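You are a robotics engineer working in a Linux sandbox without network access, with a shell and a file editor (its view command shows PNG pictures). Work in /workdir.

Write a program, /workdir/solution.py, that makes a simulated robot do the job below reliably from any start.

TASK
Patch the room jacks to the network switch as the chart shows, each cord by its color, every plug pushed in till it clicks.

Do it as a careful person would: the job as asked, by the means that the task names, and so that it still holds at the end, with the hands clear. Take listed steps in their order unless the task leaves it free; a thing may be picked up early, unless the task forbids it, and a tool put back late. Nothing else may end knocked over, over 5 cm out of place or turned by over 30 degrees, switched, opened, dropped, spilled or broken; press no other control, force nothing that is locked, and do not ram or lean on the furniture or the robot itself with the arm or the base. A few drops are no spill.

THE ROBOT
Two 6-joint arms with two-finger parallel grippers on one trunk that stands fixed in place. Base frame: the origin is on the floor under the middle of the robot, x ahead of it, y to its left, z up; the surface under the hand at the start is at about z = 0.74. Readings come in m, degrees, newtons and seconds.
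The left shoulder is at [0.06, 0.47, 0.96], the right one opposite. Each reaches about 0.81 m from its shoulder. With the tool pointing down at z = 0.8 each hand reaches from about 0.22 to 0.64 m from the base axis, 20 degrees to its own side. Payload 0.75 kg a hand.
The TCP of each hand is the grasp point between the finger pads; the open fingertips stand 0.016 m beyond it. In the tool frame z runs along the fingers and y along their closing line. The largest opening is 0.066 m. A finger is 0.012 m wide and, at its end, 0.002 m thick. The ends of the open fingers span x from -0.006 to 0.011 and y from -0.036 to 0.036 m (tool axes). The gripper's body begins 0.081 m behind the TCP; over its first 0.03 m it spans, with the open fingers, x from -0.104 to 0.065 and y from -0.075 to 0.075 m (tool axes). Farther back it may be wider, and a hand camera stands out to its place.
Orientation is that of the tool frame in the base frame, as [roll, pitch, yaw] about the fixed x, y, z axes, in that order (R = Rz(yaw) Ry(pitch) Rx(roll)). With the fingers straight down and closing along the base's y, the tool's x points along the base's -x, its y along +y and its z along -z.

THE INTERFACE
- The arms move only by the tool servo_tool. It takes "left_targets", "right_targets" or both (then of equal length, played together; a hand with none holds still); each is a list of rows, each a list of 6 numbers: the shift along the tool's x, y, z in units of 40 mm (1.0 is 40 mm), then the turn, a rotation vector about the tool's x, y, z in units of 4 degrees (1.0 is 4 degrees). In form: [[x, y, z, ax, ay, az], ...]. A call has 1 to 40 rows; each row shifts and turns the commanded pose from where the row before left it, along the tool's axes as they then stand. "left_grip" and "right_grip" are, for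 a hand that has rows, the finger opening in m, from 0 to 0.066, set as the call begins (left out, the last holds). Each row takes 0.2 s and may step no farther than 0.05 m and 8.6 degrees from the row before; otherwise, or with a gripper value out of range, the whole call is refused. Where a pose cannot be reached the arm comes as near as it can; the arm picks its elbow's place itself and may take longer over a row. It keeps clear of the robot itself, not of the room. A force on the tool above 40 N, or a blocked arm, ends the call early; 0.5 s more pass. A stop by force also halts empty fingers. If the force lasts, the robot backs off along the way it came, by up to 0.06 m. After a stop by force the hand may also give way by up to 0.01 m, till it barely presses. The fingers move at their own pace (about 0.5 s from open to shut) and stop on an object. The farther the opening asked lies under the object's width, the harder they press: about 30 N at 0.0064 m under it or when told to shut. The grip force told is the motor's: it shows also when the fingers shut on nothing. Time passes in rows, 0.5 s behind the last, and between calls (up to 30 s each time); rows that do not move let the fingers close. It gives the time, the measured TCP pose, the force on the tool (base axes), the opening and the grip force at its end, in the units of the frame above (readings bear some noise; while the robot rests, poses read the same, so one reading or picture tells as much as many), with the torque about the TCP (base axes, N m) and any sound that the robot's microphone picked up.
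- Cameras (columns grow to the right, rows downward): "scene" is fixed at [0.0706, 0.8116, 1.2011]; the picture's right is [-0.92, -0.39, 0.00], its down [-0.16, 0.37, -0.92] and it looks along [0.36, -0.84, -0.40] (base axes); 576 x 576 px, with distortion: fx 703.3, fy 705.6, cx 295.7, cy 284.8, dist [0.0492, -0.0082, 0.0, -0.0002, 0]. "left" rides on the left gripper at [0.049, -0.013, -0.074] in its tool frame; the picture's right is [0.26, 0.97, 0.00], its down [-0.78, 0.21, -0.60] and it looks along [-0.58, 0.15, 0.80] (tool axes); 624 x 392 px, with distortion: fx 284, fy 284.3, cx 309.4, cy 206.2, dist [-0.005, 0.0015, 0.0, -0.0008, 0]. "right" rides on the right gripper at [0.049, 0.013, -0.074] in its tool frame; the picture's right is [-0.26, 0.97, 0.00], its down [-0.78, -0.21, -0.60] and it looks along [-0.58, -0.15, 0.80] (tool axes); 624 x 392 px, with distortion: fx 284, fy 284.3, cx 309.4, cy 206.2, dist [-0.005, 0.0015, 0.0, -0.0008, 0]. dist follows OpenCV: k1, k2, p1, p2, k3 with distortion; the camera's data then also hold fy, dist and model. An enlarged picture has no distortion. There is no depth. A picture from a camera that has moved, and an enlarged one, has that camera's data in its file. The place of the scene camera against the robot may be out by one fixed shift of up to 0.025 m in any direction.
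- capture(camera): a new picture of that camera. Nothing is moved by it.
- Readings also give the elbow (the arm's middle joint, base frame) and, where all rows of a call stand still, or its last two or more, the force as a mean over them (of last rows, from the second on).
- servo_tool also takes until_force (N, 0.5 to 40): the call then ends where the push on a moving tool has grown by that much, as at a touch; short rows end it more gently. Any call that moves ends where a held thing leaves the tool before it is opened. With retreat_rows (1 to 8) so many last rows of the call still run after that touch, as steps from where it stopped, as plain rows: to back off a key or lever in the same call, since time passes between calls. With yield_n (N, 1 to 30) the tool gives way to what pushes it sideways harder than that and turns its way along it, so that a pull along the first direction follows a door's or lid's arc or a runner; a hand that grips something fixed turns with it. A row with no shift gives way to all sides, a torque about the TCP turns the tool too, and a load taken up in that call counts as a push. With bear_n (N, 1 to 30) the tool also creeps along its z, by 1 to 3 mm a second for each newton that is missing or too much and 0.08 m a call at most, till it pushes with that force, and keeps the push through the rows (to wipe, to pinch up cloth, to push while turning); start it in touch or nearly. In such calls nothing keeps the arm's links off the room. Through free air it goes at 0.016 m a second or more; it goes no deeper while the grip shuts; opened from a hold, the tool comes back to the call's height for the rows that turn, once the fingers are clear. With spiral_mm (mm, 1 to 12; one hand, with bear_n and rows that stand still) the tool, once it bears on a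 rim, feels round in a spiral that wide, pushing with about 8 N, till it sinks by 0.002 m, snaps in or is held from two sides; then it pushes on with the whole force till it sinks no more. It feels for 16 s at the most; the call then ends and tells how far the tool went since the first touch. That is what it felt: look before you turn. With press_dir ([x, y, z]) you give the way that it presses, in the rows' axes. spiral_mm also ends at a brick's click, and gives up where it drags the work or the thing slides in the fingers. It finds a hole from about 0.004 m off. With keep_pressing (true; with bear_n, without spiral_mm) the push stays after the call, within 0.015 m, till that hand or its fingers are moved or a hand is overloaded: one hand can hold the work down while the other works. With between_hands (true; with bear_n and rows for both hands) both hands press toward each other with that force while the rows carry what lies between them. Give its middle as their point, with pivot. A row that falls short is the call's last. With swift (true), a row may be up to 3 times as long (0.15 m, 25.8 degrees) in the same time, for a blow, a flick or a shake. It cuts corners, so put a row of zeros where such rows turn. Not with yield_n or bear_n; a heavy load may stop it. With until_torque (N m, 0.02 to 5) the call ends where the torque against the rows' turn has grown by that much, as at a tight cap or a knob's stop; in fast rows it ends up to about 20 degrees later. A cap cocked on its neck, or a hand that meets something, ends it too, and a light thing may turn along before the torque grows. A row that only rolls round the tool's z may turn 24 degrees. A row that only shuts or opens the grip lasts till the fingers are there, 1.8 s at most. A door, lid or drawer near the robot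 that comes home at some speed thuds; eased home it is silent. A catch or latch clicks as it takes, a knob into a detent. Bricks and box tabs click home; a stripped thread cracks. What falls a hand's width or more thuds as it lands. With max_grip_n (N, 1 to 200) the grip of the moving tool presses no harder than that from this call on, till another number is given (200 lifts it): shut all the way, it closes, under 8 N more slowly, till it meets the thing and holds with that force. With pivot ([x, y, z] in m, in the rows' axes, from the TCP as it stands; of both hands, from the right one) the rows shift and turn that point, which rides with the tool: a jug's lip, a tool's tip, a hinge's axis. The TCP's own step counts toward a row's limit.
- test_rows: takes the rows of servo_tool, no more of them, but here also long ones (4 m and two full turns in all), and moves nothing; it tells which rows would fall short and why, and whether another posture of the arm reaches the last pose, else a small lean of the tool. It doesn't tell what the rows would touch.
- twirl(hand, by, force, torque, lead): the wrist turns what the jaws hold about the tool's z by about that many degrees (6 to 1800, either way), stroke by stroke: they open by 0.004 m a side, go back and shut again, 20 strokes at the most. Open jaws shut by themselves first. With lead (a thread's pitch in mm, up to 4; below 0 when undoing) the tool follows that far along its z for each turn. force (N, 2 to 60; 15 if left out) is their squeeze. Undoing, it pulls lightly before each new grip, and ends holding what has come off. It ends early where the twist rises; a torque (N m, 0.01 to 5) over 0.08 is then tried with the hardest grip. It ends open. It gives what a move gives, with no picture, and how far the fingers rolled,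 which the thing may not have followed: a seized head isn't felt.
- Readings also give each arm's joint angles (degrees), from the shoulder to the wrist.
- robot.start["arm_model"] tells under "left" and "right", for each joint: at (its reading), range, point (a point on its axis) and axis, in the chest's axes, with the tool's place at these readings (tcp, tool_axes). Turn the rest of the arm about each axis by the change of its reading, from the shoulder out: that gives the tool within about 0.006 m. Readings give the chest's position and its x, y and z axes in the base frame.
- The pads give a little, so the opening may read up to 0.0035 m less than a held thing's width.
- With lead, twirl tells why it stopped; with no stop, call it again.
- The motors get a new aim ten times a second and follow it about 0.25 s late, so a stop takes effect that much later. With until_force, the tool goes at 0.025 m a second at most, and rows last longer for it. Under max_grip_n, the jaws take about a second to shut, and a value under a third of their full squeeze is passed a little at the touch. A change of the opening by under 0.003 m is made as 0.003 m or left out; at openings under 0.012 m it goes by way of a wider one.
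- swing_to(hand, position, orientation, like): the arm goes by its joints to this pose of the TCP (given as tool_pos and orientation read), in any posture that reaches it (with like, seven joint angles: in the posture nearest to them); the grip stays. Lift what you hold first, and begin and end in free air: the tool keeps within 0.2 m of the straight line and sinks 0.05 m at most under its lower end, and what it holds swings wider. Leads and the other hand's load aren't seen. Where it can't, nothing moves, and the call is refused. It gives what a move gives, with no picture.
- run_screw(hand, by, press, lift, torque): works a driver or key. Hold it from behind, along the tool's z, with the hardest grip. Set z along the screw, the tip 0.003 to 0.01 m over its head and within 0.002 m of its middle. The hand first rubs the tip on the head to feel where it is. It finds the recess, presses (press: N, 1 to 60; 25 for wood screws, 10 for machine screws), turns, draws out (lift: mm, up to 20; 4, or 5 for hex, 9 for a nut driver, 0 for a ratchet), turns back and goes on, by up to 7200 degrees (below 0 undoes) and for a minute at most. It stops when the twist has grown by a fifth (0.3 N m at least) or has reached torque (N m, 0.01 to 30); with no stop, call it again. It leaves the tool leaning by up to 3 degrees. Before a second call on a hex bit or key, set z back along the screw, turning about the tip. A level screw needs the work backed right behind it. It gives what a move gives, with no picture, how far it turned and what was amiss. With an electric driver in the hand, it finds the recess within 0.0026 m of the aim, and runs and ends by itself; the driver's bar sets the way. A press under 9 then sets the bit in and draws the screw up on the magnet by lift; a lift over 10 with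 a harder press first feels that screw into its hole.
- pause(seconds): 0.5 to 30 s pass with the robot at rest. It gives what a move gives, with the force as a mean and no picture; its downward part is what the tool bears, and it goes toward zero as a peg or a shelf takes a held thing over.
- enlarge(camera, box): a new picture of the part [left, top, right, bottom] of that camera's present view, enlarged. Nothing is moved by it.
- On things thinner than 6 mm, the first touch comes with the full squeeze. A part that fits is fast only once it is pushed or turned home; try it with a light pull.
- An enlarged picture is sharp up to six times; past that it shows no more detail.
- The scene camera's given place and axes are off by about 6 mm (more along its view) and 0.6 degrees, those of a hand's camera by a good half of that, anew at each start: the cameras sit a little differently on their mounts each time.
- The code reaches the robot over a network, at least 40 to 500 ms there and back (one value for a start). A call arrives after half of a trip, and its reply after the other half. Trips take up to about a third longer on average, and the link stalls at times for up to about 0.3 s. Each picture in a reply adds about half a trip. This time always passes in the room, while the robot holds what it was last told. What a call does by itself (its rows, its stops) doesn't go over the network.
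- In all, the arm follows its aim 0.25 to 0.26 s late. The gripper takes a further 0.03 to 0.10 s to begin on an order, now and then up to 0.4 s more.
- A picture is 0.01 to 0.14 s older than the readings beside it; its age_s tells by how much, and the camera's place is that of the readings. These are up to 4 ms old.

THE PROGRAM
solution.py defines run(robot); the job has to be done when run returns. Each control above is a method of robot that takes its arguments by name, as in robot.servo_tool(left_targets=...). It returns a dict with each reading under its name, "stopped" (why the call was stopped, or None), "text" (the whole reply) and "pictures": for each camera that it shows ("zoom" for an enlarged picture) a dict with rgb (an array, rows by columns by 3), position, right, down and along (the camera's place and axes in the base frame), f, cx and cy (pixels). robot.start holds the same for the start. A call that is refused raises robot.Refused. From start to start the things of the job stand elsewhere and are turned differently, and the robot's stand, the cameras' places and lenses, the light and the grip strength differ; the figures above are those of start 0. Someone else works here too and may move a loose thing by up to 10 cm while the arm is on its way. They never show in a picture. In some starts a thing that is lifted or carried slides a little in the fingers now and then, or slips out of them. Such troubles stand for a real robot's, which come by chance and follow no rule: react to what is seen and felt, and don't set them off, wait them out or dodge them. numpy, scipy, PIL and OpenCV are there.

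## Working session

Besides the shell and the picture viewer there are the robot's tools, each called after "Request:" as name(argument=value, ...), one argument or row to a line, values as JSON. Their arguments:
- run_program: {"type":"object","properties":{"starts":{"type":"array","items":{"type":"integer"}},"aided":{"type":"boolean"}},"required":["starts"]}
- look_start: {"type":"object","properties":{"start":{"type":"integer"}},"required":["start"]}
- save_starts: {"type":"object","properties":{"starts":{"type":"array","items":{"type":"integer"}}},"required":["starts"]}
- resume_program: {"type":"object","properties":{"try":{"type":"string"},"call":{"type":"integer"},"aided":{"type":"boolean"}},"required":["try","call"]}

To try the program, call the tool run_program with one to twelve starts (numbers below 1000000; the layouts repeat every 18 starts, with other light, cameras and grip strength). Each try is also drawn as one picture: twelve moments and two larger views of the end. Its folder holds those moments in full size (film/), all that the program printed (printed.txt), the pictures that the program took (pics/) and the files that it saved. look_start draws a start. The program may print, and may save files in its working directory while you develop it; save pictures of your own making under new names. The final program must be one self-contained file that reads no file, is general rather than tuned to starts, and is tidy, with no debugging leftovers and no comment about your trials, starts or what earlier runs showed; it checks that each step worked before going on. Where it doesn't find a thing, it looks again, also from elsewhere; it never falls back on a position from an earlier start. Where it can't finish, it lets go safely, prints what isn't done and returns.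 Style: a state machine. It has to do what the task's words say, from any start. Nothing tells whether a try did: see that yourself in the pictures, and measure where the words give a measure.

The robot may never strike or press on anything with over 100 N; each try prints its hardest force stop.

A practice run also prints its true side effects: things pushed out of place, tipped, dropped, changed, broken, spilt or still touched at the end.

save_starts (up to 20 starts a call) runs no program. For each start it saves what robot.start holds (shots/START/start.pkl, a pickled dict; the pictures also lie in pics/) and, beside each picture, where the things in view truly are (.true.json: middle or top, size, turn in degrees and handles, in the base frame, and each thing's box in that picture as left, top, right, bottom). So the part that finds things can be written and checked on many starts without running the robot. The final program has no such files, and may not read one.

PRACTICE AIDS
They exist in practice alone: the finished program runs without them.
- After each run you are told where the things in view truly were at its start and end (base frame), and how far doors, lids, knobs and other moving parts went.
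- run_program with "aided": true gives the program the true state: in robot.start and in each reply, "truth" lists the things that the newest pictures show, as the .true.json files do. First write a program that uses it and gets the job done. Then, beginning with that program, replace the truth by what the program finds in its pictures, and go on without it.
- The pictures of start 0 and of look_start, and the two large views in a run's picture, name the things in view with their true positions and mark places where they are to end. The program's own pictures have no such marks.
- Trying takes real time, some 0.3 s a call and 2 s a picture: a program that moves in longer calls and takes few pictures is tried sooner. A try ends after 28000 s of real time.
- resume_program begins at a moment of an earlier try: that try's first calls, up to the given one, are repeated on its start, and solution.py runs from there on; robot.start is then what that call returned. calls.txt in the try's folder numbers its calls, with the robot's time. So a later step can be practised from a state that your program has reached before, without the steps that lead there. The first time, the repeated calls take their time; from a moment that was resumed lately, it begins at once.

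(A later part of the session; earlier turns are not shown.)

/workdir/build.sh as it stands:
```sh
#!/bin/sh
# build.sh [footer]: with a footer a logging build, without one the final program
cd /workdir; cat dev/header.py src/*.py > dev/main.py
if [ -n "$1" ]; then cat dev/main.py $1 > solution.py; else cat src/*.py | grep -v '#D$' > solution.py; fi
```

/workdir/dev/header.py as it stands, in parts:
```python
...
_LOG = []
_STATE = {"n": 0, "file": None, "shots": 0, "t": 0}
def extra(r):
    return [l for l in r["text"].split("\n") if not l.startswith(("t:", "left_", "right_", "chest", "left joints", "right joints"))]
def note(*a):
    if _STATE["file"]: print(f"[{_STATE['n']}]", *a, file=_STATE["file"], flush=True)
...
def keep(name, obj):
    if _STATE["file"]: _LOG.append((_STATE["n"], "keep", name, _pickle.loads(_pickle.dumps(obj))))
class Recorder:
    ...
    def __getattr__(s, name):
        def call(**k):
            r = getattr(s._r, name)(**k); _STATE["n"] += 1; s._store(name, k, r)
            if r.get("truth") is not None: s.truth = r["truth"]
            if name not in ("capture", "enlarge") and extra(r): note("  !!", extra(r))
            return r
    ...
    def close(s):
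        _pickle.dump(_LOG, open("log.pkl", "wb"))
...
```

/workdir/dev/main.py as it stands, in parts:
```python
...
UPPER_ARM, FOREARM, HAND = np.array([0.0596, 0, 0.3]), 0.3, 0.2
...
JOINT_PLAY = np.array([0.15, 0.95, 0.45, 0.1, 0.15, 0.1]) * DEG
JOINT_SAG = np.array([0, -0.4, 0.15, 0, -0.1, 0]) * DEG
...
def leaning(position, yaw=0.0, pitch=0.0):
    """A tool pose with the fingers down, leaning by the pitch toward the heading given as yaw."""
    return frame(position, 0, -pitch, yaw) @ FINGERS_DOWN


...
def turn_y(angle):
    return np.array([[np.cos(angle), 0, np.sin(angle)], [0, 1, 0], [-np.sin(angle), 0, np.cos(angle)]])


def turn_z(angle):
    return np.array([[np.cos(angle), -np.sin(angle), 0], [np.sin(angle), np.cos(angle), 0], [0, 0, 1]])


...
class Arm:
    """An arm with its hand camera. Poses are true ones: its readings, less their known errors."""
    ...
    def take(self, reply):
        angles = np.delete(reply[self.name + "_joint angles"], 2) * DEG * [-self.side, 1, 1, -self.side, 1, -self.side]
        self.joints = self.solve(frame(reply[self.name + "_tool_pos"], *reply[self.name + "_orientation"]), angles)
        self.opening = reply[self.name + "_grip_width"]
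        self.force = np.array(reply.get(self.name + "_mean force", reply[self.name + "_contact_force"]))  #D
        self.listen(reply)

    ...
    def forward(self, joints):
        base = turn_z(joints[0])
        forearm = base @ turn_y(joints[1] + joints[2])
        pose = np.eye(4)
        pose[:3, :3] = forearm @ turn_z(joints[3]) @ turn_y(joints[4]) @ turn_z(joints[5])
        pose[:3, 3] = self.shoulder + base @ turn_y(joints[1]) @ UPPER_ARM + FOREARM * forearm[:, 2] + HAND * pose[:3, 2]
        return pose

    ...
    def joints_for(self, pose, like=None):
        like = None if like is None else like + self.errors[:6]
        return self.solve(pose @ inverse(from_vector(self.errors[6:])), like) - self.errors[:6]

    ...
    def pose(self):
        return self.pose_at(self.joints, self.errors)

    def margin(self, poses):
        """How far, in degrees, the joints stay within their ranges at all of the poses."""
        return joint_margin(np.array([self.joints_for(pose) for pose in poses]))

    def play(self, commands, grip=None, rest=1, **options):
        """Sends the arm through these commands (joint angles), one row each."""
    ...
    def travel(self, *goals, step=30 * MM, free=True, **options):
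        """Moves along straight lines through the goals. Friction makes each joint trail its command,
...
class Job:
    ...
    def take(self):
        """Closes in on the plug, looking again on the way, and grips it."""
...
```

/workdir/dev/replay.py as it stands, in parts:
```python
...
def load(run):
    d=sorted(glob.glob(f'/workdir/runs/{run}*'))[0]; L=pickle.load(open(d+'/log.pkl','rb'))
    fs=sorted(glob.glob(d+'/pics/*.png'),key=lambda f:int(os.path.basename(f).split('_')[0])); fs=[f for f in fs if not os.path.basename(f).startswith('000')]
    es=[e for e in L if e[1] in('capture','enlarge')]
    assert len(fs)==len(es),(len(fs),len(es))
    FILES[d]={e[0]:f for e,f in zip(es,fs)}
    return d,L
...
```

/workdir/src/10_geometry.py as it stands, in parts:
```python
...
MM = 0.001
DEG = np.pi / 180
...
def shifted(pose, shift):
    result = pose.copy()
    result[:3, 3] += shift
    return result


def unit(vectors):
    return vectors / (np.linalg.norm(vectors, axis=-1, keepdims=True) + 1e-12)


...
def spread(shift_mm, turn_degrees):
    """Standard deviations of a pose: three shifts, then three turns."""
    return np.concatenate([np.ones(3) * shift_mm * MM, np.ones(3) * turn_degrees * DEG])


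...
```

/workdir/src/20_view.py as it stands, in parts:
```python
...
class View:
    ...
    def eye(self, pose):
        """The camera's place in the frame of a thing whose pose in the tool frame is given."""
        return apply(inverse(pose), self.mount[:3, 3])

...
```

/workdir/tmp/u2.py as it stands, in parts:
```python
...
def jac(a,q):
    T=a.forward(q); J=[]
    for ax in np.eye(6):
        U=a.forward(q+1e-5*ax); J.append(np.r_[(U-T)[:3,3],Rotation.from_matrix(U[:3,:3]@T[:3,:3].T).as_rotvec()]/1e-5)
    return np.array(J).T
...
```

View /workdir/tmp/m.png

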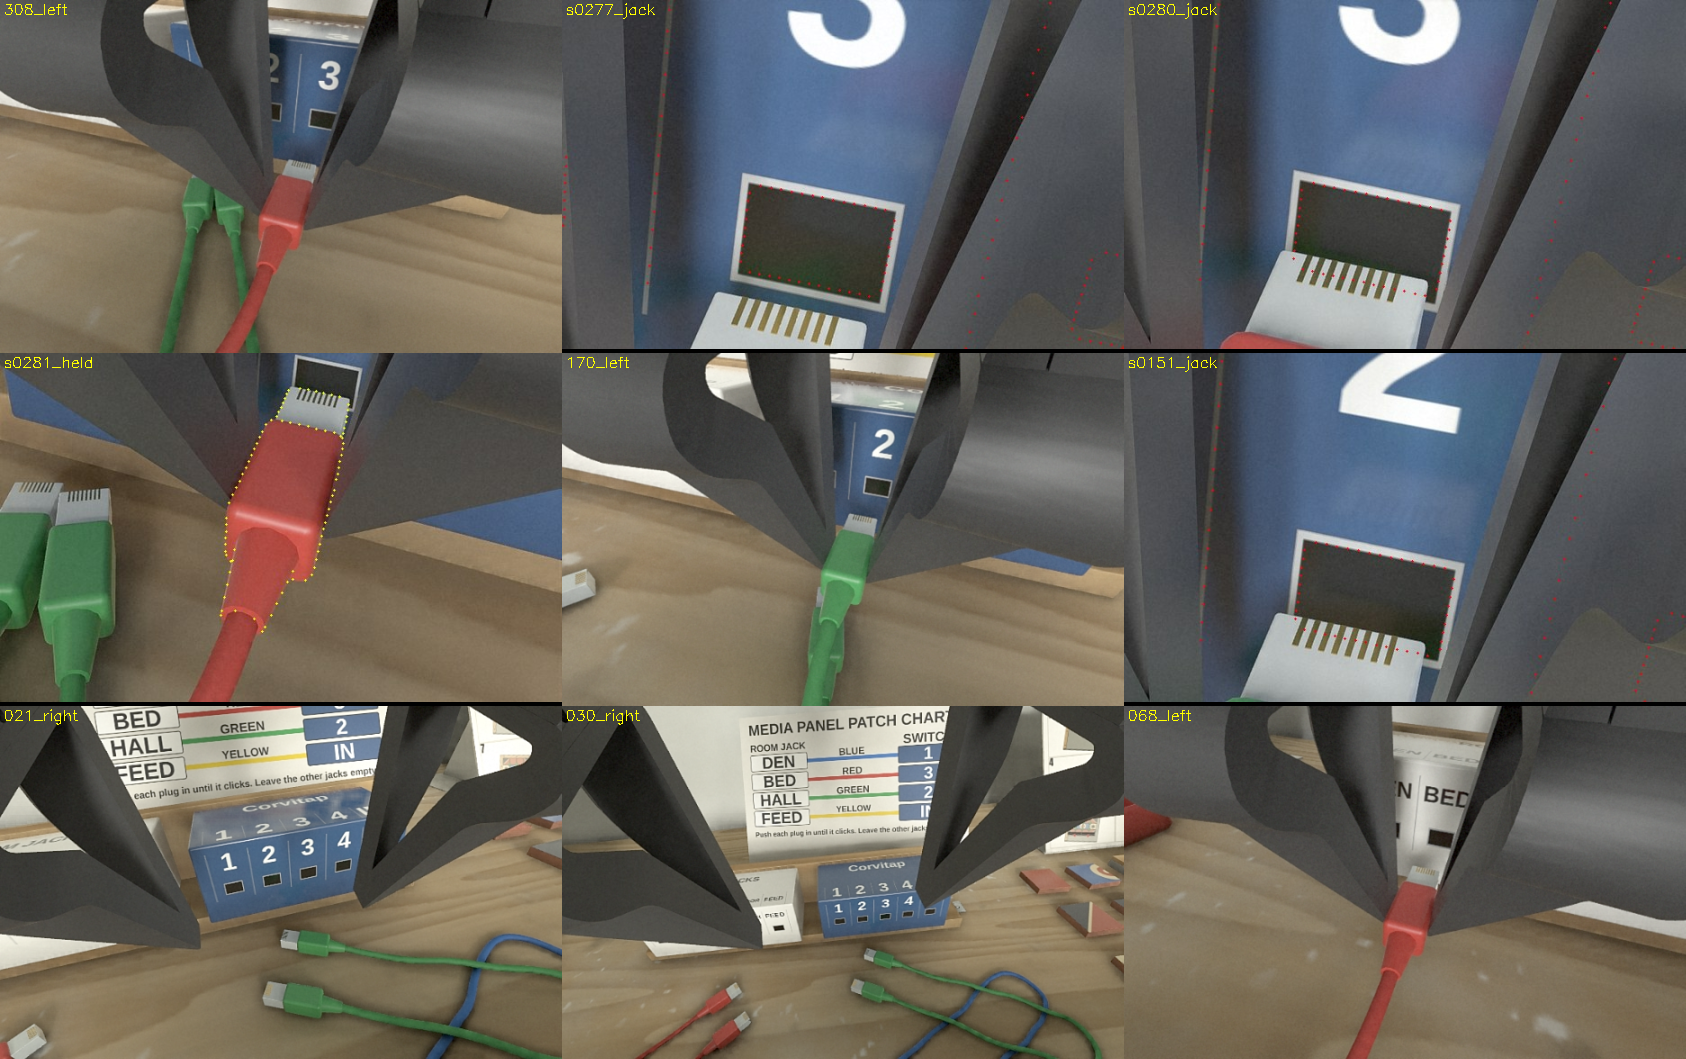

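```bash
cd /workdir && cp runs/022_start0/log.txt tmp/keep22/ && python3 - <<'E'
import glob,os,re
# keep the first 1400 calls' pictures of run 022, drop the rest of the endless loop
n=0
for f in glob.glob('/workdir/runs/022_start0/pics/*'):
    if int(os.path.basename(f).split('_')[0])>1800: os.remove(f); n+=1
for f in glob.glob('/workdir/runs/022_start0/s*.jpg'):
    if int(re.match(r's(\d+)',os.path.basename(f)).group(1))>1400: os.remove(f); n+=1
print(n)
E
python3 - <<'E'
import re
p='/workdir/dev/header.py'; s=open(p).read()
s=s.replace("""        def call(**k):
""","""        def call(**k):
            if _STATE["n"] >= _STATE["most"] or _time.time() - _STATE["began"] > _STATE["seconds"]: raise SystemError("call budget")
""")
s=s.replace('''_STATE = {"n": 0, "file": None, "shots": 0, "t": 0}''','''_STATE = {"n": 0, "file": None, "shots": 0, "t": 0, "most": 800, "began": _time.time(), "seconds": 1800}''')
s=s.replace('''if not l.startswith(("t:",''','''if not l.startswith(("stops so far", "t:",''')
open(p,'w').write(s)
E
cat > dev/e11.py <<'E'
def run(robot):
    robot = Recorder(robot)
    try:
        arms = [Arm(robot, n) for n in ("left", "right")]
        rng = np.random.default_rng(int(abs(robot.start["left_tool_pos"][0]) * 1e4 + abs(robot.start["right_tool_pos"][1]) * 1e4))
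        for arm in arms: arm.travel(shifted(arm.pose, (0, 0, max(0, 0.98 - arm.pose[2, 3]))), leaning((0.3, 0.45 * arm.side, 1.02)))
        for arm in arms:
            for k in range(9):
                while True:
                    P = leaning((rng.uniform(0.25, 0.5), arm.side * rng.uniform(-0.08, 0.35), rng.uniform(0.875, 0.9)), rng.uniform(-30, 30), rng.uniform(10, 45))
                    if arm.margin([P]) > 10: break
                arm.travel(P)
                q = arm.joints_for(P); lead = arm.command - q
                for j in range(4):
                    d = unit(rng.normal(size=3)) if j else np.array([1.0, 0, 0])
                    for size in (8, 3, rng.choice([1, 2])):
                        P = shifted(P, d * size * MM); q2 = arm.joints_for(P, q)
                        lead = np.where(q2 - q > 0.02 * DEG, JOINT_SAG * 1.5 + JOINT_PLAY * 1.1, np.where(q2 - q < -0.02 * DEG, JOINT_SAG * 1.5 - JOINT_PLAY * 1.1, lead)); q = q2
                        arm.play([q + lead], rest=1)
                        keep("cmd", (arm.name, arm.command, q))
                for j in range(2): arm.play([], rest=3)
            arm.travel(leaning((0.3, 0.45 * arm.side, 1.02)))
    except Exception: note(_tb.format_exc())
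    finally: robot.close()
E
./build.sh dev/e11.py
```

```text
18134
```

Request:
run_program(
  starts=[1,2,3,4],
  aided=true,
)

```text
start 1: the program ran to its end; ended at 393 s after 274 calls; force stops 0; side effects: none; picture: runs/023_start1/film.png
truly, at the start (base frame, m): blue patch cord middle [0.354, -0.004, 0.743]; blue plug middle [0.329, 0.118, 0.746], turned 0.0 degrees; blue plug middle [0.377, 0.118, 0.746], turned 0.0 degrees; red patch cord middle [0.491, 0.364, 0.743]; red plug middle [0.434, 0.26, 0.746], turned 152.0 degrees; red plug middle [0.476, 0.238, 0.746], turned 152.0 degrees; green patch cord middle [0.452, -0.035, 0.743]; green plug middle [0.443, 0.089, 0.746], turned -7.0 degrees; green plug middle [0.491, 0.083, 0.746], turned -7.0 degrees; yellow patch cord middle [0.319, 0.311, 0.743]; yellow plug middle [0.299, 0.188, 0.746], turned -178.0 degrees; yellow plug middle [0.347, 0.19, 0.746], turned -178.0 degrees; beige star tile middle [0.42, -0.235, 0.745], turned -89.0 degrees; black border strip middle [0.335, -0.265, 0.747], turned -90.0 degrees; black and red corner tile middle [0.51, -0.235, 0.745], turned -88.0 degrees; plain red tile middle [0.42, -0.32, 0.745], turned -3.0 degrees
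truly, at the end (base frame, m): blue patch cord middle [0.354, -0.004, 0.743]; blue plug middle [0.329, 0.118, 0.746], turned 0.0 degrees; blue plug middle [0.377, 0.118, 0.746], turned 0.0 degrees; red patch cord middle [0.491, 0.364, 0.743]; red plug middle [0.434, 0.26, 0.746], turned 152.0 degrees; red plug middle [0.476, 0.238, 0.746], turned 152.0 degrees; green patch cord middle [0.452, -0.035, 0.743]; green plug middle [0.443, 0.089, 0.746], turned -7.0 degrees; green plug middle [0.491, 0.083, 0.746], turned -7.0 degrees; yellow patch cord middle [0.319, 0.311, 0.743]; yellow plug middle [0.299, 0.188, 0.746], turned -178.0 degrees; yellow plug middle [0.347, 0.19, 0.746], turned -178.0 degrees; green tile spacer middle [0.345, -0.431, 0.753], turned -90.0 degrees; green tile spacer middle [0.345, -0.378, 0.753], turned -90.0 degrees; chrome sleeve middle [0.36, 0.58, 0.763], turned -90.0 degrees; plain red tile middle [0.42, -0.32, 0.745], turned -3.0 degrees

start 2: the program ran to its end; ended at 347 s after 274 calls; force stops 0; side effects: none; picture: runs/023_start2/film.png
truly, at the start (base frame, m): blue patch cord middle [0.3, -0.211, 0.743]; blue plug middle [0.259, -0.093, 0.746], turned 8.0 degrees; blue plug middle [0.307, -0.087, 0.746], turned 8.0 degrees; red patch cord middle [0.408, 0.169, 0.743]; red plug middle [0.397, 0.045, 0.746], turned -174.0 degrees; red plug middle [0.444, 0.05, 0.746], turned -174.0 degrees; green patch cord middle [0.426, -0.221, 0.743]; green plug middle [0.363, -0.113, 0.746], turned 19.0 degrees; green plug middle [0.408, -0.097, 0.746], turned 19.0 degrees; yellow patch cord middle [0.282, 0.215, 0.743]; yellow plug middle [0.254, 0.093, 0.746], turned 178.0 degrees; yellow plug middle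 [0.302, 0.091, 0.746], turned 178.0 degrees; beige star tile middle [0.37, -0.385, 0.745], turned -89.0 degrees; black and red corner tile middle [0.46, -0.385, 0.745], turned -88.0 degrees; black border strip middle [0.285, -0.415, 0.747], turned -90.0 degrees; plain red tile middle [0.55, -0.385, 0.745], turned -2.0 degrees
truly, at the end (base frame, m): blue patch cord middle [0.3, -0.211, 0.743]; blue plug middle [0.259, -0.093, 0.746], turned 8.0 degrees; blue plug middle [0.307, -0.087, 0.746], turned 8.0 degrees; red patch cord middle [0.408, 0.169, 0.743]; red plug middle [0.397, 0.045, 0.746], turned -174.0 degrees; red plug middle [0.444, 0.05, 0.746], turned -174.0 degrees; green patch cord middle [0.426, -0.221, 0.743]; green plug middle [0.363, -0.113, 0.746], turned 19.0 degrees; green plug middle [0.408, -0.097, 0.746], turned 19.0 degrees; yellow patch cord middle [0.282, 0.215, 0.743]; yellow plug middle [0.254, 0.093, 0.746], turned 178.0 degrees; yellow plug middle [0.302, 0.091, 0.746], turned 178.0 degrees; chrome sleeve middle [0.31, 0.43, 0.763], turned -90.0 degrees; worn brown cartridge middle [0.328, 0.51, 0.783], turned -90.0 degrees; black border strip middle [0.285, -0.415, 0.747], turned -90.0 degrees; green tile spacer middle [0.295, -0.528, 0.753], turned -90.0 degrees

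start 3: the program ran to its end; ended at 321 s after 274 calls; force stops 0; side effects: none; picture: runs/023_start3/film.png
truly, at the start (base frame, m): blue patch cord middle [0.396, -0.031, 0.744]; blue plug middle [0.306, 0.057, 0.746], turned 34.0 degrees; blue plug middle [0.34, 0.077, 0.747], turned 40.0 degrees; red patch cord middle [0.368, 0.303, 0.743]; red plug middle [0.423, 0.198, 0.747], turned -139.0 degrees; red plug middle [0.459, 0.214, 0.746], turned -144.0 degrees; green patch cord middle [0.419, -0.02, 0.745]; green plug middle [0.394, 0.102, 0.746], turned -2.0 degrees; green plug middle [0.442, 0.103, 0.746], turned 2.0 degrees; yellow patch cord middle [0.391, 0.291, 0.745]; yellow plug middle [0.311, 0.199, 0.747], turned 153.0 degrees; yellow plug middle [0.349, 0.172, 0.746], turned 153.0 degrees; chrome sleeve middle [0.36, 0.53, 0.763], turned -90.0 degrees; red scrap tray middle [0.49, 0.56, 0.754], turned -90.0 degrees; worn brown cartridge middle [0.378, 0.61, 0.783], turned -90.0 degrees; black border strip middle [0.335, -0.315, 0.747], turned -90.0 degrees
truly, at the end (base frame, m): blue patch cord middle [0.396, -0.031, 0.744]; blue plug middle [0.306, 0.057, 0.746], turned 34.0 degrees; blue plug middle [0.34, 0.077, 0.747], turned 40.0 degrees; red patch cord middle [0.368, 0.303, 0.743]; red plug middle [0.423, 0.198, 0.747], turned -139.0 degrees; red plug middle [0.459, 0.214, 0.746], turned -144.0 degrees; green patch cord middle [0.419, -0.02, 0.745]; green plug middle [0.394, 0.102, 0.746], turned -2.0 degrees; green plug middle [0.442, 0.103, 0.746], turned 2.0 degrees; yellow patch cord middle [0.391, 0.291, 0.745]; yellow plug middle [0.311, 0.199, 0.747], turned 153.0 degrees; yellow plug middle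 [0.349, 0.172, 0.746], turned 153.0 degrees; green tile spacer middle [0.345, -0.428, 0.753], turned -90.0 degrees; green tile spacer middle [0.345, -0.481, 0.753], turned -90.0 degrees; chrome sleeve middle [0.36, 0.53, 0.763], turned -90.0 degrees; black border strip middle [0.335, -0.315, 0.747], turned -90.0 degrees

start 4: the program ran to its end; ended at 353 s after 274 calls; force stops 0; side effects: none; picture: runs/023_start4/film.png
truly, at the start (base frame, m): blue patch cord middle [0.373, -0.132, 0.743]; blue plug middle [0.303, -0.028, 0.746], turned 23.0 degrees; blue plug middle [0.344, -0.013, 0.746], turned 23.0 degrees; red patch cord middle [0.413, 0.244, 0.744]; red plug middle [0.436, 0.122, 0.746], turned -156.0 degrees; red plug middle [0.493, 0.144, 0.748], turned -155.0 degrees; green patch cord middle [0.414, -0.159, 0.744]; green plug middle [0.414, -0.035, 0.747], turned -8.0 degrees; green plug middle [0.435, -0.039, 0.746], turned 2.0 degrees; yellow patch cord middle [0.487, 0.155, 0.743]; yellow plug middle [0.446, 0.037, 0.746], turned 174.0 degrees; yellow plug middle [0.494, 0.031, 0.746], turned 173.0 degrees; beige star tile middle [0.42, -0.385, 0.745], turned -89.0 degrees; black border strip middle [0.335, -0.415, 0.747], turned -90.0 degrees; black and red corner tile middle [0.51, -0.385, 0.745], turned -88.0 degrees; chrome sleeve middle [0.36, 0.43, 0.763], turned -90.0 degrees
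truly, at the end (base frame, m): blue patch cord middle [0.373, -0.132, 0.743]; blue plug middle [0.344, -0.013, 0.746], turned 23.0 degrees; red patch cord middle [0.413, 0.244, 0.744]; red plug middle [0.436, 0.122, 0.746], turned -156.0 degrees; red plug middle [0.493, 0.144, 0.748], turned -155.0 degrees; green patch cord middle [0.414, -0.159, 0.744]; green plug middle [0.414, -0.035, 0.747], turned -8.0 degrees; green plug middle [0.435, -0.039, 0.746], turned 2.0 degrees; yellow patch cord middle [0.487, 0.155, 0.743]; yellow plug middle [0.446, 0.037, 0.746], turned 174.0 degrees; yellow plug middle [0.494, 0.031, 0.746], turned 173.0 degrees; chrome sleeve middle [0.36, 0.43, 0.763], turned -90.0 degrees; worn brown cartridge middle [0.378, 0.51, 0.783], turned -90.0 degrees; black border strip middle [0.335, -0.415, 0.747], turned -90.0 degrees; green tile spacer middle [0.345, -0.528, 0.753], turned -90.0 degrees; green tile spacer middle [0.345, -0.581, 0.753], turned -90.0 degrees
```

```bash
cd /workdir; grep -h "Error\|!!" runs/023*/log.txt | head
```

```text
(no output)
```

```bash
cd /workdir && cat > tmp/u4.py <<'E'
from u2 import *
import glob
def levers(a,q):
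    # horizontal distances of elbow, wrist, tcp from the shoulder, along the arm's plane
    r=np.array([np.cos(q[0]),np.sin(q[0]),0]); T=a.forward(q)
    el=(turn_y(q[1])@UPPER_ARM)[0]; wr=(T[:3,3]-HAND*T[:3,2]-a.shoulder)@r; tc=(T[:3,3]-a.shoulder)@r
    return el,wr,tc
def data(run):
    d,L=replay.load(run); out={}
    for name in ('left','right'):
        a=Arm.__new__(Arm); a.name=name; a.side=1 if name=='left' else -1; st=L[0][3]
        a.shoulder=np.add(st["chest position"], st["arm_model"][name]["point"][1]).round(2); a.clicked=False
        rows=[]
        for k,e in enumerate(L):
            if e[1]=='keep' and e[3][0]==name:
                r=L[k-1][3]; a.take(r); rows.append(dict(n=e[0],c=e[3][1],w=e[3][2],q=a.joints.copy(),f=a.force,t=r['t'],J=jac(a,e[3][2]),lev=levers(a,e[3][2])))
        out[name]=(a,rows)
    return out
if __name__=='__main__':
  for run in ('023_start1','023_start2','023_start3','023_start4'):
    for name,(a,R) in data(run).items():
        print(run,name)
        for j in range(6):
            X=[];Y=[]
            for k in range(1,len(R)):
                if k%12==0: continue
                dq=(R[k]['w']-R[k-1]['w'])[j]/DEG
                if abs(dq)<0.15: continue
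                el,wr,tc=R[k]['lev']; g={1:0.45*el+0.2*wr+0.35*tc,2:0.4*(wr-el)+0.6*(tc-el)}.get(j,0); s=np.sign(dq)
                X.append([1,s,g,s*g]); Y.append((R[k]['c']-R[k]['q'])[j]/DEG)
            X=np.array(X);Y=np.array(Y)
            g0=X[:,2].mean(); X[:,2]-=g0; X[:,3]=X[:,2]*X[:,1]
            th=np.linalg.lstsq(X,Y,rcond=None)[0]; print('  j',j,len(Y),'g0 %.2f'%g0,'sag,play,dsag,dplay',th,'sd %.3f'%np.std(Y-X@th))
E
cd tmp; python3 u4.py
```

```text
023_start1 left
  j 0 67 g0 0.00 sag,play,dsag,dplay [0.05 0.17 0.   0.  ] sd 0.080
  j 1 74 g0 0.35 sag,play,dsag,dplay [-0.78  1.19 -4.33  1.37] sd 0.121
  j 2 80 g0 0.29 sag,play,dsag,dplay [0.21 0.5  4.06 1.29] sd 0.160
  j 3 41 g0 0.00 sag,play,dsag,dplay [0.03 0.17 0.   0.  ] sd 0.194
  j 4 51 g0 0.00 sag,play,dsag,dplay [-0.43  0.23  0.    0.  ] sd 0.196
  j 5 68 g0 0.00 sag,play,dsag,dplay [-0.05  0.19  0.    0.  ] sd 0.251
023_start1 right
  j 0 55 g0 0.00 sag,play,dsag,dplay [0.05 0.18 0.   0.  ] sd 0.136
  j 1 85 g0 0.30 sag,play,dsag,dplay [-0.16  1.1  -3.93  1.57] sd 0.154
  j 2 84 g0 0.28 sag,play,dsag,dplay [-0.04  0.31  3.33 -3.83] sd 0.326
  j 3 43 g0 0.00 sag,play,dsag,dplay [-0.36  0.13  0.    0.  ] sd 0.569
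  j 4 59 g0 0.00 sag,play,dsag,dplay [-0.03  0.08  0.    0.  ] sd 0.212
  j 5 67 g0 0.00 sag,play,dsag,dplay [0.05 0.14 0.   0.  ] sd 0.506
023_start2 left
  j 0 47 g0 0.00 sag,play,dsag,dplay [0.02 0.18 0.   0.  ] sd 0.118
  j 1 82 g0 0.37 sag,play,dsag,dplay [-0.55  1.19 -3.89  1.6 ] sd 0.153
  j 2 85 g0 0.31 sag,play,dsag,dplay [ 0.03  0.46  4.22 -1.02] sd 0.229
  j 3 36 g0 0.00 sag,play,dsag,dplay [0.44 0.14 0.   0.  ] sd 0.542
  j 4 63 g0 0.00 sag,play,dsag,dplay [-0.2   0.22  0.    0.  ] sd 0.247
  j 5 72 g0 0.00 sag,play,dsag,dplay [-0.18  0.11  0.    0.  ] sd 0.392
023_start2 right
  j 0 58 g0 0.00 sag,play,dsag,dplay [0.03 0.13 0.   0.  ] sd 0.141
  j 1 81 g0 0.32 sag,play,dsag,dplay [-0.48  1.04 -5.2   2.56] sd 0.207
  j 2 84 g0 0.29 sag,play,dsag,dplay [ 0.06  0.55 15.72 -1.7 ] sd 0.315
  j 3 38 g0 0.00 sag,play,dsag,dplay [-0.43  0.14  0.    0.  ] sd 0.480
  j 4 47 g0 0.00 sag,play,dsag,dplay [-0.18  0.13  0.    0.  ] sd 0.349
  j 5 70 g0 0.00 sag,play,dsag,dplay [0.28 0.04 0.   0.  ] sd 0.524
023_start3 left
  j 0 59 g0 0.00 sag,play,dsag,dplay [0.05 0.14 0.   0.  ] sd 0.102
  j 1 72 g0 0.37 sag,play,dsag,dplay [-0.84  1.26 -4.09  1.75] sd 0.301
  j 2 79 g0 0.30 sag,play,dsag,dplay [0.08 0.53 3.7  0.07] sd 0.404
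  j 3 32 g0 0.00 sag,play,dsag,dplay [-0.72  0.07  0.    0.  ] sd 0.318
  j 4 73 g0 0.00 sag,play,dsag,dplay [-0.25  0.26  0.    0.  ] sd 0.359
  j 5 63 g0 0.00 sag,play,dsag,dplay [0.36 0.05 0.   0.  ] sd 0.283
023_start3 right
  j 0 52 g0 0.00 sag,play,dsag,dplay [0.11 0.15 0.   0.  ] sd 0.142
  j 1 66 g0 0.29 sag,play,dsag,dplay [-0.13  0.98 -2.94  1.89] sd 0.197
  j 2 78 g0 0.29 sag,play,dsag,dplay [-0.03  0.38  3.98  1.49] sd 0.319
  j 3 43 g0 0.00 sag,play,dsag,dplay [-0.37  0.15  0.    0.  ] sd 0.389
  j 4 77 g0 0.00 sag,play,dsag,dplay [0.08 0.24 0.   0.  ] sd 0.352
  j 5 60 g0 0.00 sag,play,dsag,dplay [0.1  0.04 0.   0.  ] sd 0.334
023_start4 left
  j 0 54 g0 0.00 sag,play,dsag,dplay [-0.03  0.16  0.    0.  ] sd 0.095
  j 1 66 g0 0.31 sag,play,dsag,dplay [-0.32  1.06 -4.2   2.01] sd 0.143
  j 2 80 g0 0.28 sag,play,dsag,dplay [0.04 0.44 4.94 2.1 ] sd 0.275
  j 3 44 g0 0.00 sag,play,dsag,dplay [ 0.04 -0.03  0.    0.  ] sd 0.479
  j 4 52 g0 0.00 sag,play,dsag,dplay [-0.15  0.24  0.    0.  ] sd 0.220
  j 5 62 g0 0.00 sag,play,dsag,dplay [0.01 0.16 0.   0.  ] sd 0.302
023_start4 right
  j 0 57 g0 0.00 sag,play,dsag,dplay [0.06 0.2  0.   0.  ] sd 0.169
  j 1 69 g0 0.30 sag,play,dsag,dplay [-0.38  1.03 -2.09  1.3 ] sd 0.107
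  j 2 79 g0 0.28 sag,play,dsag,dplay [-0.06  0.44 -0.06 -0.92] sd 0.159
  j 3 55 g0 0.00 sag,play,dsag,dplay [0.39 0.39 0.   0.  ] sd 0.718
  j 4 55 g0 0.00 sag,play,dsag,dplay [0.04 0.18 0.   0.  ] sd 0.165
  j 5 72 g0 0.00 sag,play,dsag,dplay [-0.29  0.13  0.    0.  ] sd 0.591
```

```bash
cd /workdir && cat > tmp/u5.py <<'E'
from u4 import *
from scipy.optimize import least_squares
def feats(a,q):
    T=a.forward(q); r=np.array([np.cos(q[0]),np.sin(q[0]),0]); el,wr,tc=levers(a,q)
    J=jac(a,T is None or q) if False else None
    hand=np.array([T[:3,2]@np.cross(ax,[0,0,1.])*-1 for ax in axes(a,q)[3:5]])
    return np.array([0,0.45*el+0.3*wr+0.25*tc,0.55*(wr-el)+0.45*(tc-el),hand[0],hand[1],0])
def axes(a,q):
    F=turn_z(q[0])@turn_y(q[1]+q[2]); return [np.array([0,0,1.]),turn_z(q[0])[:,1],turn_z(q[0])[:,1],F[:,2],(F@turn_z(q[3]))[:,1],a.forward(q)[:3,2]]
def prep(a,R):
    for r in R:
        r['g']=feats(a,r['w']); r['Ji']=np.linalg.inv(r['J']); p=a.forward(r['w'])[:3,3]
        r['A']=np.block([[np.eye(3),-np.array([[0,-p[2]+.9,p[1]],[p[2]-.9,0,-p[0]+.35],[-p[1],p[0]-.35,0]])],[np.zeros((3,3)),np.eye(3)]])
def sim(th,R):
    off=th[:6]*spread(1,1); s0=th[6:12]; s1=th[12:18]; p0=th[18:24]; p1=th[24:30]; creep=th[30]
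    res=[]
    for k,r in enumerate(R):
        c=r['c']+r['Ji']@r['A']@off; g=r['g']; mid=c-(s0+s1*g)*DEG; play=abs(p0+p1*abs(g))*DEG
        if k%12==0: q=r['q'].copy() if k==0 else None
        if k%12==0: q=r['w']-np.sign(r['c']-r['w']-1.5*JOINT_SAG)*0.5*DEG*0+0; q=mid-np.clip(mid-r['q'],-play,play)
        else:
            q=q+(mid-q)*creep*(r['t']-R[k-1]['t']); q=mid-np.clip(mid-q,-play,play)
        res.append(r['J']@(r['q']-q)/spread(1,1))
    return np.array(res)
if __name__=='__main__':
  for run in ('023_start1','023_start2','023_start3','023_start4'):
    for name,(a,R) in data(run).items():
        prep(a,R); ok=np.arange(len(R))%12!=0
        th0=np.r_[np.zeros(6),np.zeros(6),[0,-3,2,0,0,0],[.16,.5,.3,.15,.2,.12],[0,1.7,.5,0,0,0],0.0]
        sd=np.r_[[1,1,1,.2,.2,.2],[.03,1,1,.03,.1,.03],[1e-3,5,5,1,1,1e-3],np.ones(6)*.3,[1e-3,2,2,.3,.3,1e-3],.1]
        f=lambda th: np.r_[(sim(th,R)[ok]/[.4,.4,.4,.15,.15,.15]).ravel(),(th-th0)/sd]
        th=least_squares(f,th0,loss='soft_l1',x_scale=sd,max_nfev=12).x; E=sim(th,R); dE=np.diff(E,axis=0)[(np.arange(1,len(R))%12>1)]
        print(run,name,'off',th[:6],'s0',th[6:12],'s1',th[13:17],'\n     p0',th[18:24],'p1',th[25:29],'creep %.3f'%th[30],'\n     sd',E[ok].std(0),'dsd/1.41',dE.std(0)/1.41)
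E
cd tmp; python3 u5.py
```

```text
023_start1 left off [ 1.19 -1.57  5.88 -0.41 -0.51  0.02] s0 [-0.    0.26 -0.5   0.02 -0.07 -0.02] s1 [-4.08  0.99  0.21  0.28] 
     p0 [0.15 0.62 0.66 0.02 0.12 0.12] p1 [ 1.53 -0.86  0.27  0.31] creep 0.052 
     sd [0.48 0.54 0.65 0.11 0.11 0.13] dsd/1.41 [0.37 0.41 0.47 0.06 0.06 0.08]
023_start1 right off [ 1.71  2.12 11.03  1.05 -0.68 -0.14] s0 [0.   0.02 0.43 0.01 0.01 0.03] s1 [-3.36 -2.83  0.44  0.29] 
     p0 [0.14 0.6  0.77 0.07 0.2  0.02] p1 [ 1.58 -1.62 -0.04 -0.08] creep 0.072 
     sd [0.71 0.6  0.54 0.12 0.13 0.12] dsd/1.41 [0.4  0.34 0.46 0.08 0.06 0.08]
023_start2 left off [ 0.54 -1.33  9.24 -0.77 -0.53  0.01] s0 [-0.   -0.15  0.13 -0.04  0.05  0.03] s1 [-3.37 -1.1   0.21  0.31] 
     p0 [0.16 0.47 0.21 0.09 0.11 0.02] p1 [ 1.87  0.55 -0.11  0.2 ] creep 0.075 
     sd [0.61 0.59 0.96 0.13 0.15 0.13] dsd/1.41 [0.41 0.5  0.57 0.08 0.09 0.08]
023_start2 right off [ 2.59  2.2  10.04  0.81 -0.95  0.09] s0 [ 0.    0.22 -1.28  0.   -0.13 -0.01] s1 [-4.2   2.71  0.74  0.41] 
     p0 [0.14 0.46 0.53 0.11 0.11 0.04] p1 [ 1.74 -0.42 -0.36  0.11] creep -0.039 
     sd [0.64 0.85 0.87 0.11 0.14 0.15] dsd/1.41 [0.41 0.53 0.53 0.06 0.08 0.08]
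023_start3 left off [ 1.01  0.34  0.2   0.2  -0.43 -0.03] s0 [-0.03  0.47 -0.02 -0.01 -0.06  0.01] s1 [-3.4  -0.67 -0.93 -0.06] 
     p0 [0.16 0.58 0.33 0.21 0.2  0.17] p1 [ 1.59  0.33 -0.05 -0.02] creep 0.025 
     sd [0.59 0.73 2.59 0.29 0.21 0.17] dsd/1.41 [0.44 0.52 2.78 0.23 0.16 0.09]
023_start3 right off [ 1.49  1.85 11.77  1.1  -0.69  0.02] s0 [ 0.   -0.28  0.32 -0.02  0.04  0.  ] s1 [-2.93 -2.41  0.58  0.07] 
     p0 [0.14 0.46 0.51 0.04 0.16 0.11] p1 [ 1.72 -0.64  0.12  0.05] creep 0.094 
     sd [0.44 0.53 0.6  0.12 0.12 0.14] dsd/1.41 [0.34 0.39 0.47 0.08 0.07 0.09]
023_start4 left off [ 1.17 -1.17  0.78 -0.12 -0.12  0.06] s0 [-0.    1.03 -0.1  -0.   -0.04  0.  ] s1 [-3.69 -1.19 -0.01 -0.03] 
     p0 [0.15 0.5  0.5  0.06 0.2  0.19] p1 [ 1.7  -0.38  0.12  0.  ] creep -0.045 
     sd [0.44 0.59 0.54 0.15 0.21 0.15] dsd/1.41 [0.35 0.38 0.45 0.07 0.07 0.07]
023_start4 right off [ 2.08  2.45  7.25  0.74 -0.68  0.04] s0 [ 0.    0.39 -0.02  0.01 -0.   -0.  ] s1 [-3.76 -1.77  0.47 -0.01] 
     p0 [0.16 0.46 0.44 0.12 0.14 0.11] p1 [ 1.86 -0.09 -0.06  0.16] creep 0.029 
     sd [0.36 0.41 0.39 0.1  0.13 0.14] dsd/1.41 [0.3  0.33 0.35 0.06 0.07 0.08]
```

```bash
cd /workdir && cat > tmp/u6.py <<'E'
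from u5 import *
D=[]
def heights(a,q):
    T=a.forward(q); return np.array([(turn_y(q[1])@UPPER_ARM)[2],(T[:3,3]-HAND*T[:3,2])[2],T[2,3]])
for run in ('023_start1','023_start2','023_start3','023_start4'):
    for name,(a,R) in data(run).items():
        prep(a,R)
        for r in R: r['H']=np.array([(heights(a,r['w']+1e-5*ax)-heights(a,r['w']))/1e-5 for ax in np.eye(6)])
        D.append({k:np.array([r[k] for r in R]).reshape(9,12,*np.shape(R[0][k])) for k in R[0]})
Z={k:np.concatenate([d[k] for d in D]) for k in D[0]}; who=np.repeat(np.arange(8),9)
def sim2(th):
    off=th[:48].reshape(8,6)[who]*spread(1,1); p=th[48:]
    m=np.array([p[0],p[1],1-p[0]-p[1]]); g=Z['H']@m; s1=np.r_[0,p[2:6],0]; p0=p[6:12]; p1=np.r_[0,p[12],p[13],0,0,0]
    c=Z['c']+np.einsum('abij,abjk,ak->abi',Z['Ji'],Z['A'],off); mid=c-s1*g*DEG; play=abs(p0+p1*abs(g))*DEG
    q=mid[:,0]-np.clip(mid[:,0]-Z['q'][:,0],-play[:,0],play[:,0]); res=[]
    for k in range(1,12):
        q=q+(mid[:,k]-q)*p[14]*(Z['t'][:,k]-Z['t'][:,k-1])[:,None]; q=mid[:,k]-np.clip(mid[:,k]-q,-play[:,k],play[:,k])
        res.append(np.einsum('aij,aj->ai',Z['J'][:,k],Z['q'][:,k]-q)/spread(1,1))
    return np.stack(res,1)
th0=np.r_[np.tile([1,0,6,0,0,0],8),.45,.3,3.6,2,5,5,[.15,.5,.45,.1,.17,.1],1.7,0,.03]
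sd=np.r_[np.tile([3,3,8,1,1,.3],8),.3,.3,3,3,10,10,np.ones(6)*.3,2,2,.1]
f=lambda th: np.r_[(sim2(th)/[.4,.4,.4,.15,.15,.15]).ravel(),(th-th0)/sd]
th=least_squares(f,th0,loss='soft_l1',x_scale=sd,max_nfev=30).x; E=sim2(th)
print(th[:48].reshape(8,6)); print(th[48:].round(3).tolist())
mad=lambda x:1.48*np.median(abs(x-np.median(x,0)),0)
for w in range(8): print(mad(E[who==w].reshape(-1,6)), mad(np.diff(E[who==w],axis=1).reshape(-1,6))/1.41)
dE=np.diff(E,axis=1); k=np.arange(2,12)
for name,sel in (('first of a direction',k%3==0),('second',k%3==1),('third',k%3==2)): print(name,mad(dE[:,sel].reshape(-1,6)), dE[:,sel].reshape(-1,6).std(0))
E
cd tmp; python3 u6.py
```

```text
[[ 1.8  -2.15  8.43 -0.58 -0.69  0.03]
 [ 1.84  2.25 13.02  1.18 -0.79 -0.12]
 [ 1.29 -1.99 10.48 -0.9  -0.7  -0.  ]
 [ 1.93  1.49  9.78  0.75 -0.78  0.  ]
 [ 2.87 -0.47  7.34 -0.28 -1.12  0.03]
 [ 1.59  2.22 12.22  1.21 -0.68 -0.  ]
 [ 1.92 -1.79 10.96 -0.92 -0.69  0.08]
 [ 1.85  2.18 10.27  0.96 -0.83  0.03]]
[0.157, 0.572, 3.112, 1.591, 6.954, 3.578, 0.147, 0.429, 0.514, 0.08, 0.172, 0.085, 1.593, -0.545, 0.061]
[0.52 0.54 0.59 0.11 0.13 0.13] [0.34 0.4  0.52 0.05 0.04 0.05]
[0.86 0.7  0.82 0.17 0.13 0.14] [0.4  0.36 0.44 0.07 0.04 0.06]
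[0.7  0.71 0.64 0.13 0.18 0.14] [0.34 0.41 0.44 0.04 0.04 0.04]
[0.73 0.96 0.98 0.1  0.13 0.19] [0.36 0.5  0.58 0.08 0.05 0.06]
[0.61 0.74 0.61 0.13 0.16 0.14] [0.34 0.35 0.4  0.07 0.04 0.04]
[0.47 0.66 0.63 0.14 0.1  0.14] [0.32 0.37 0.43 0.06 0.03 0.04]
[0.51 0.45 0.55 0.1  0.17 0.18] [0.35 0.35 0.37 0.05 0.03 0.05]
[0.47 0.47 0.44 0.1  0.12 0.12] [0.22 0.39 0.35 0.05 0.03 0.05]
first of a direction [0.76 0.76 0.87 0.16 0.17 0.16] [0.73 0.82 2.02 0.22 0.17 0.18]
second [0.4  0.52 0.62 0.07 0.03 0.07] [0.47 0.52 0.62 0.08 0.06 0.08]
third [0.4  0.49 0.53 0.04 0.02 0.05] [0.42 0.53 0.57 0.07 0.06 0.07]
```

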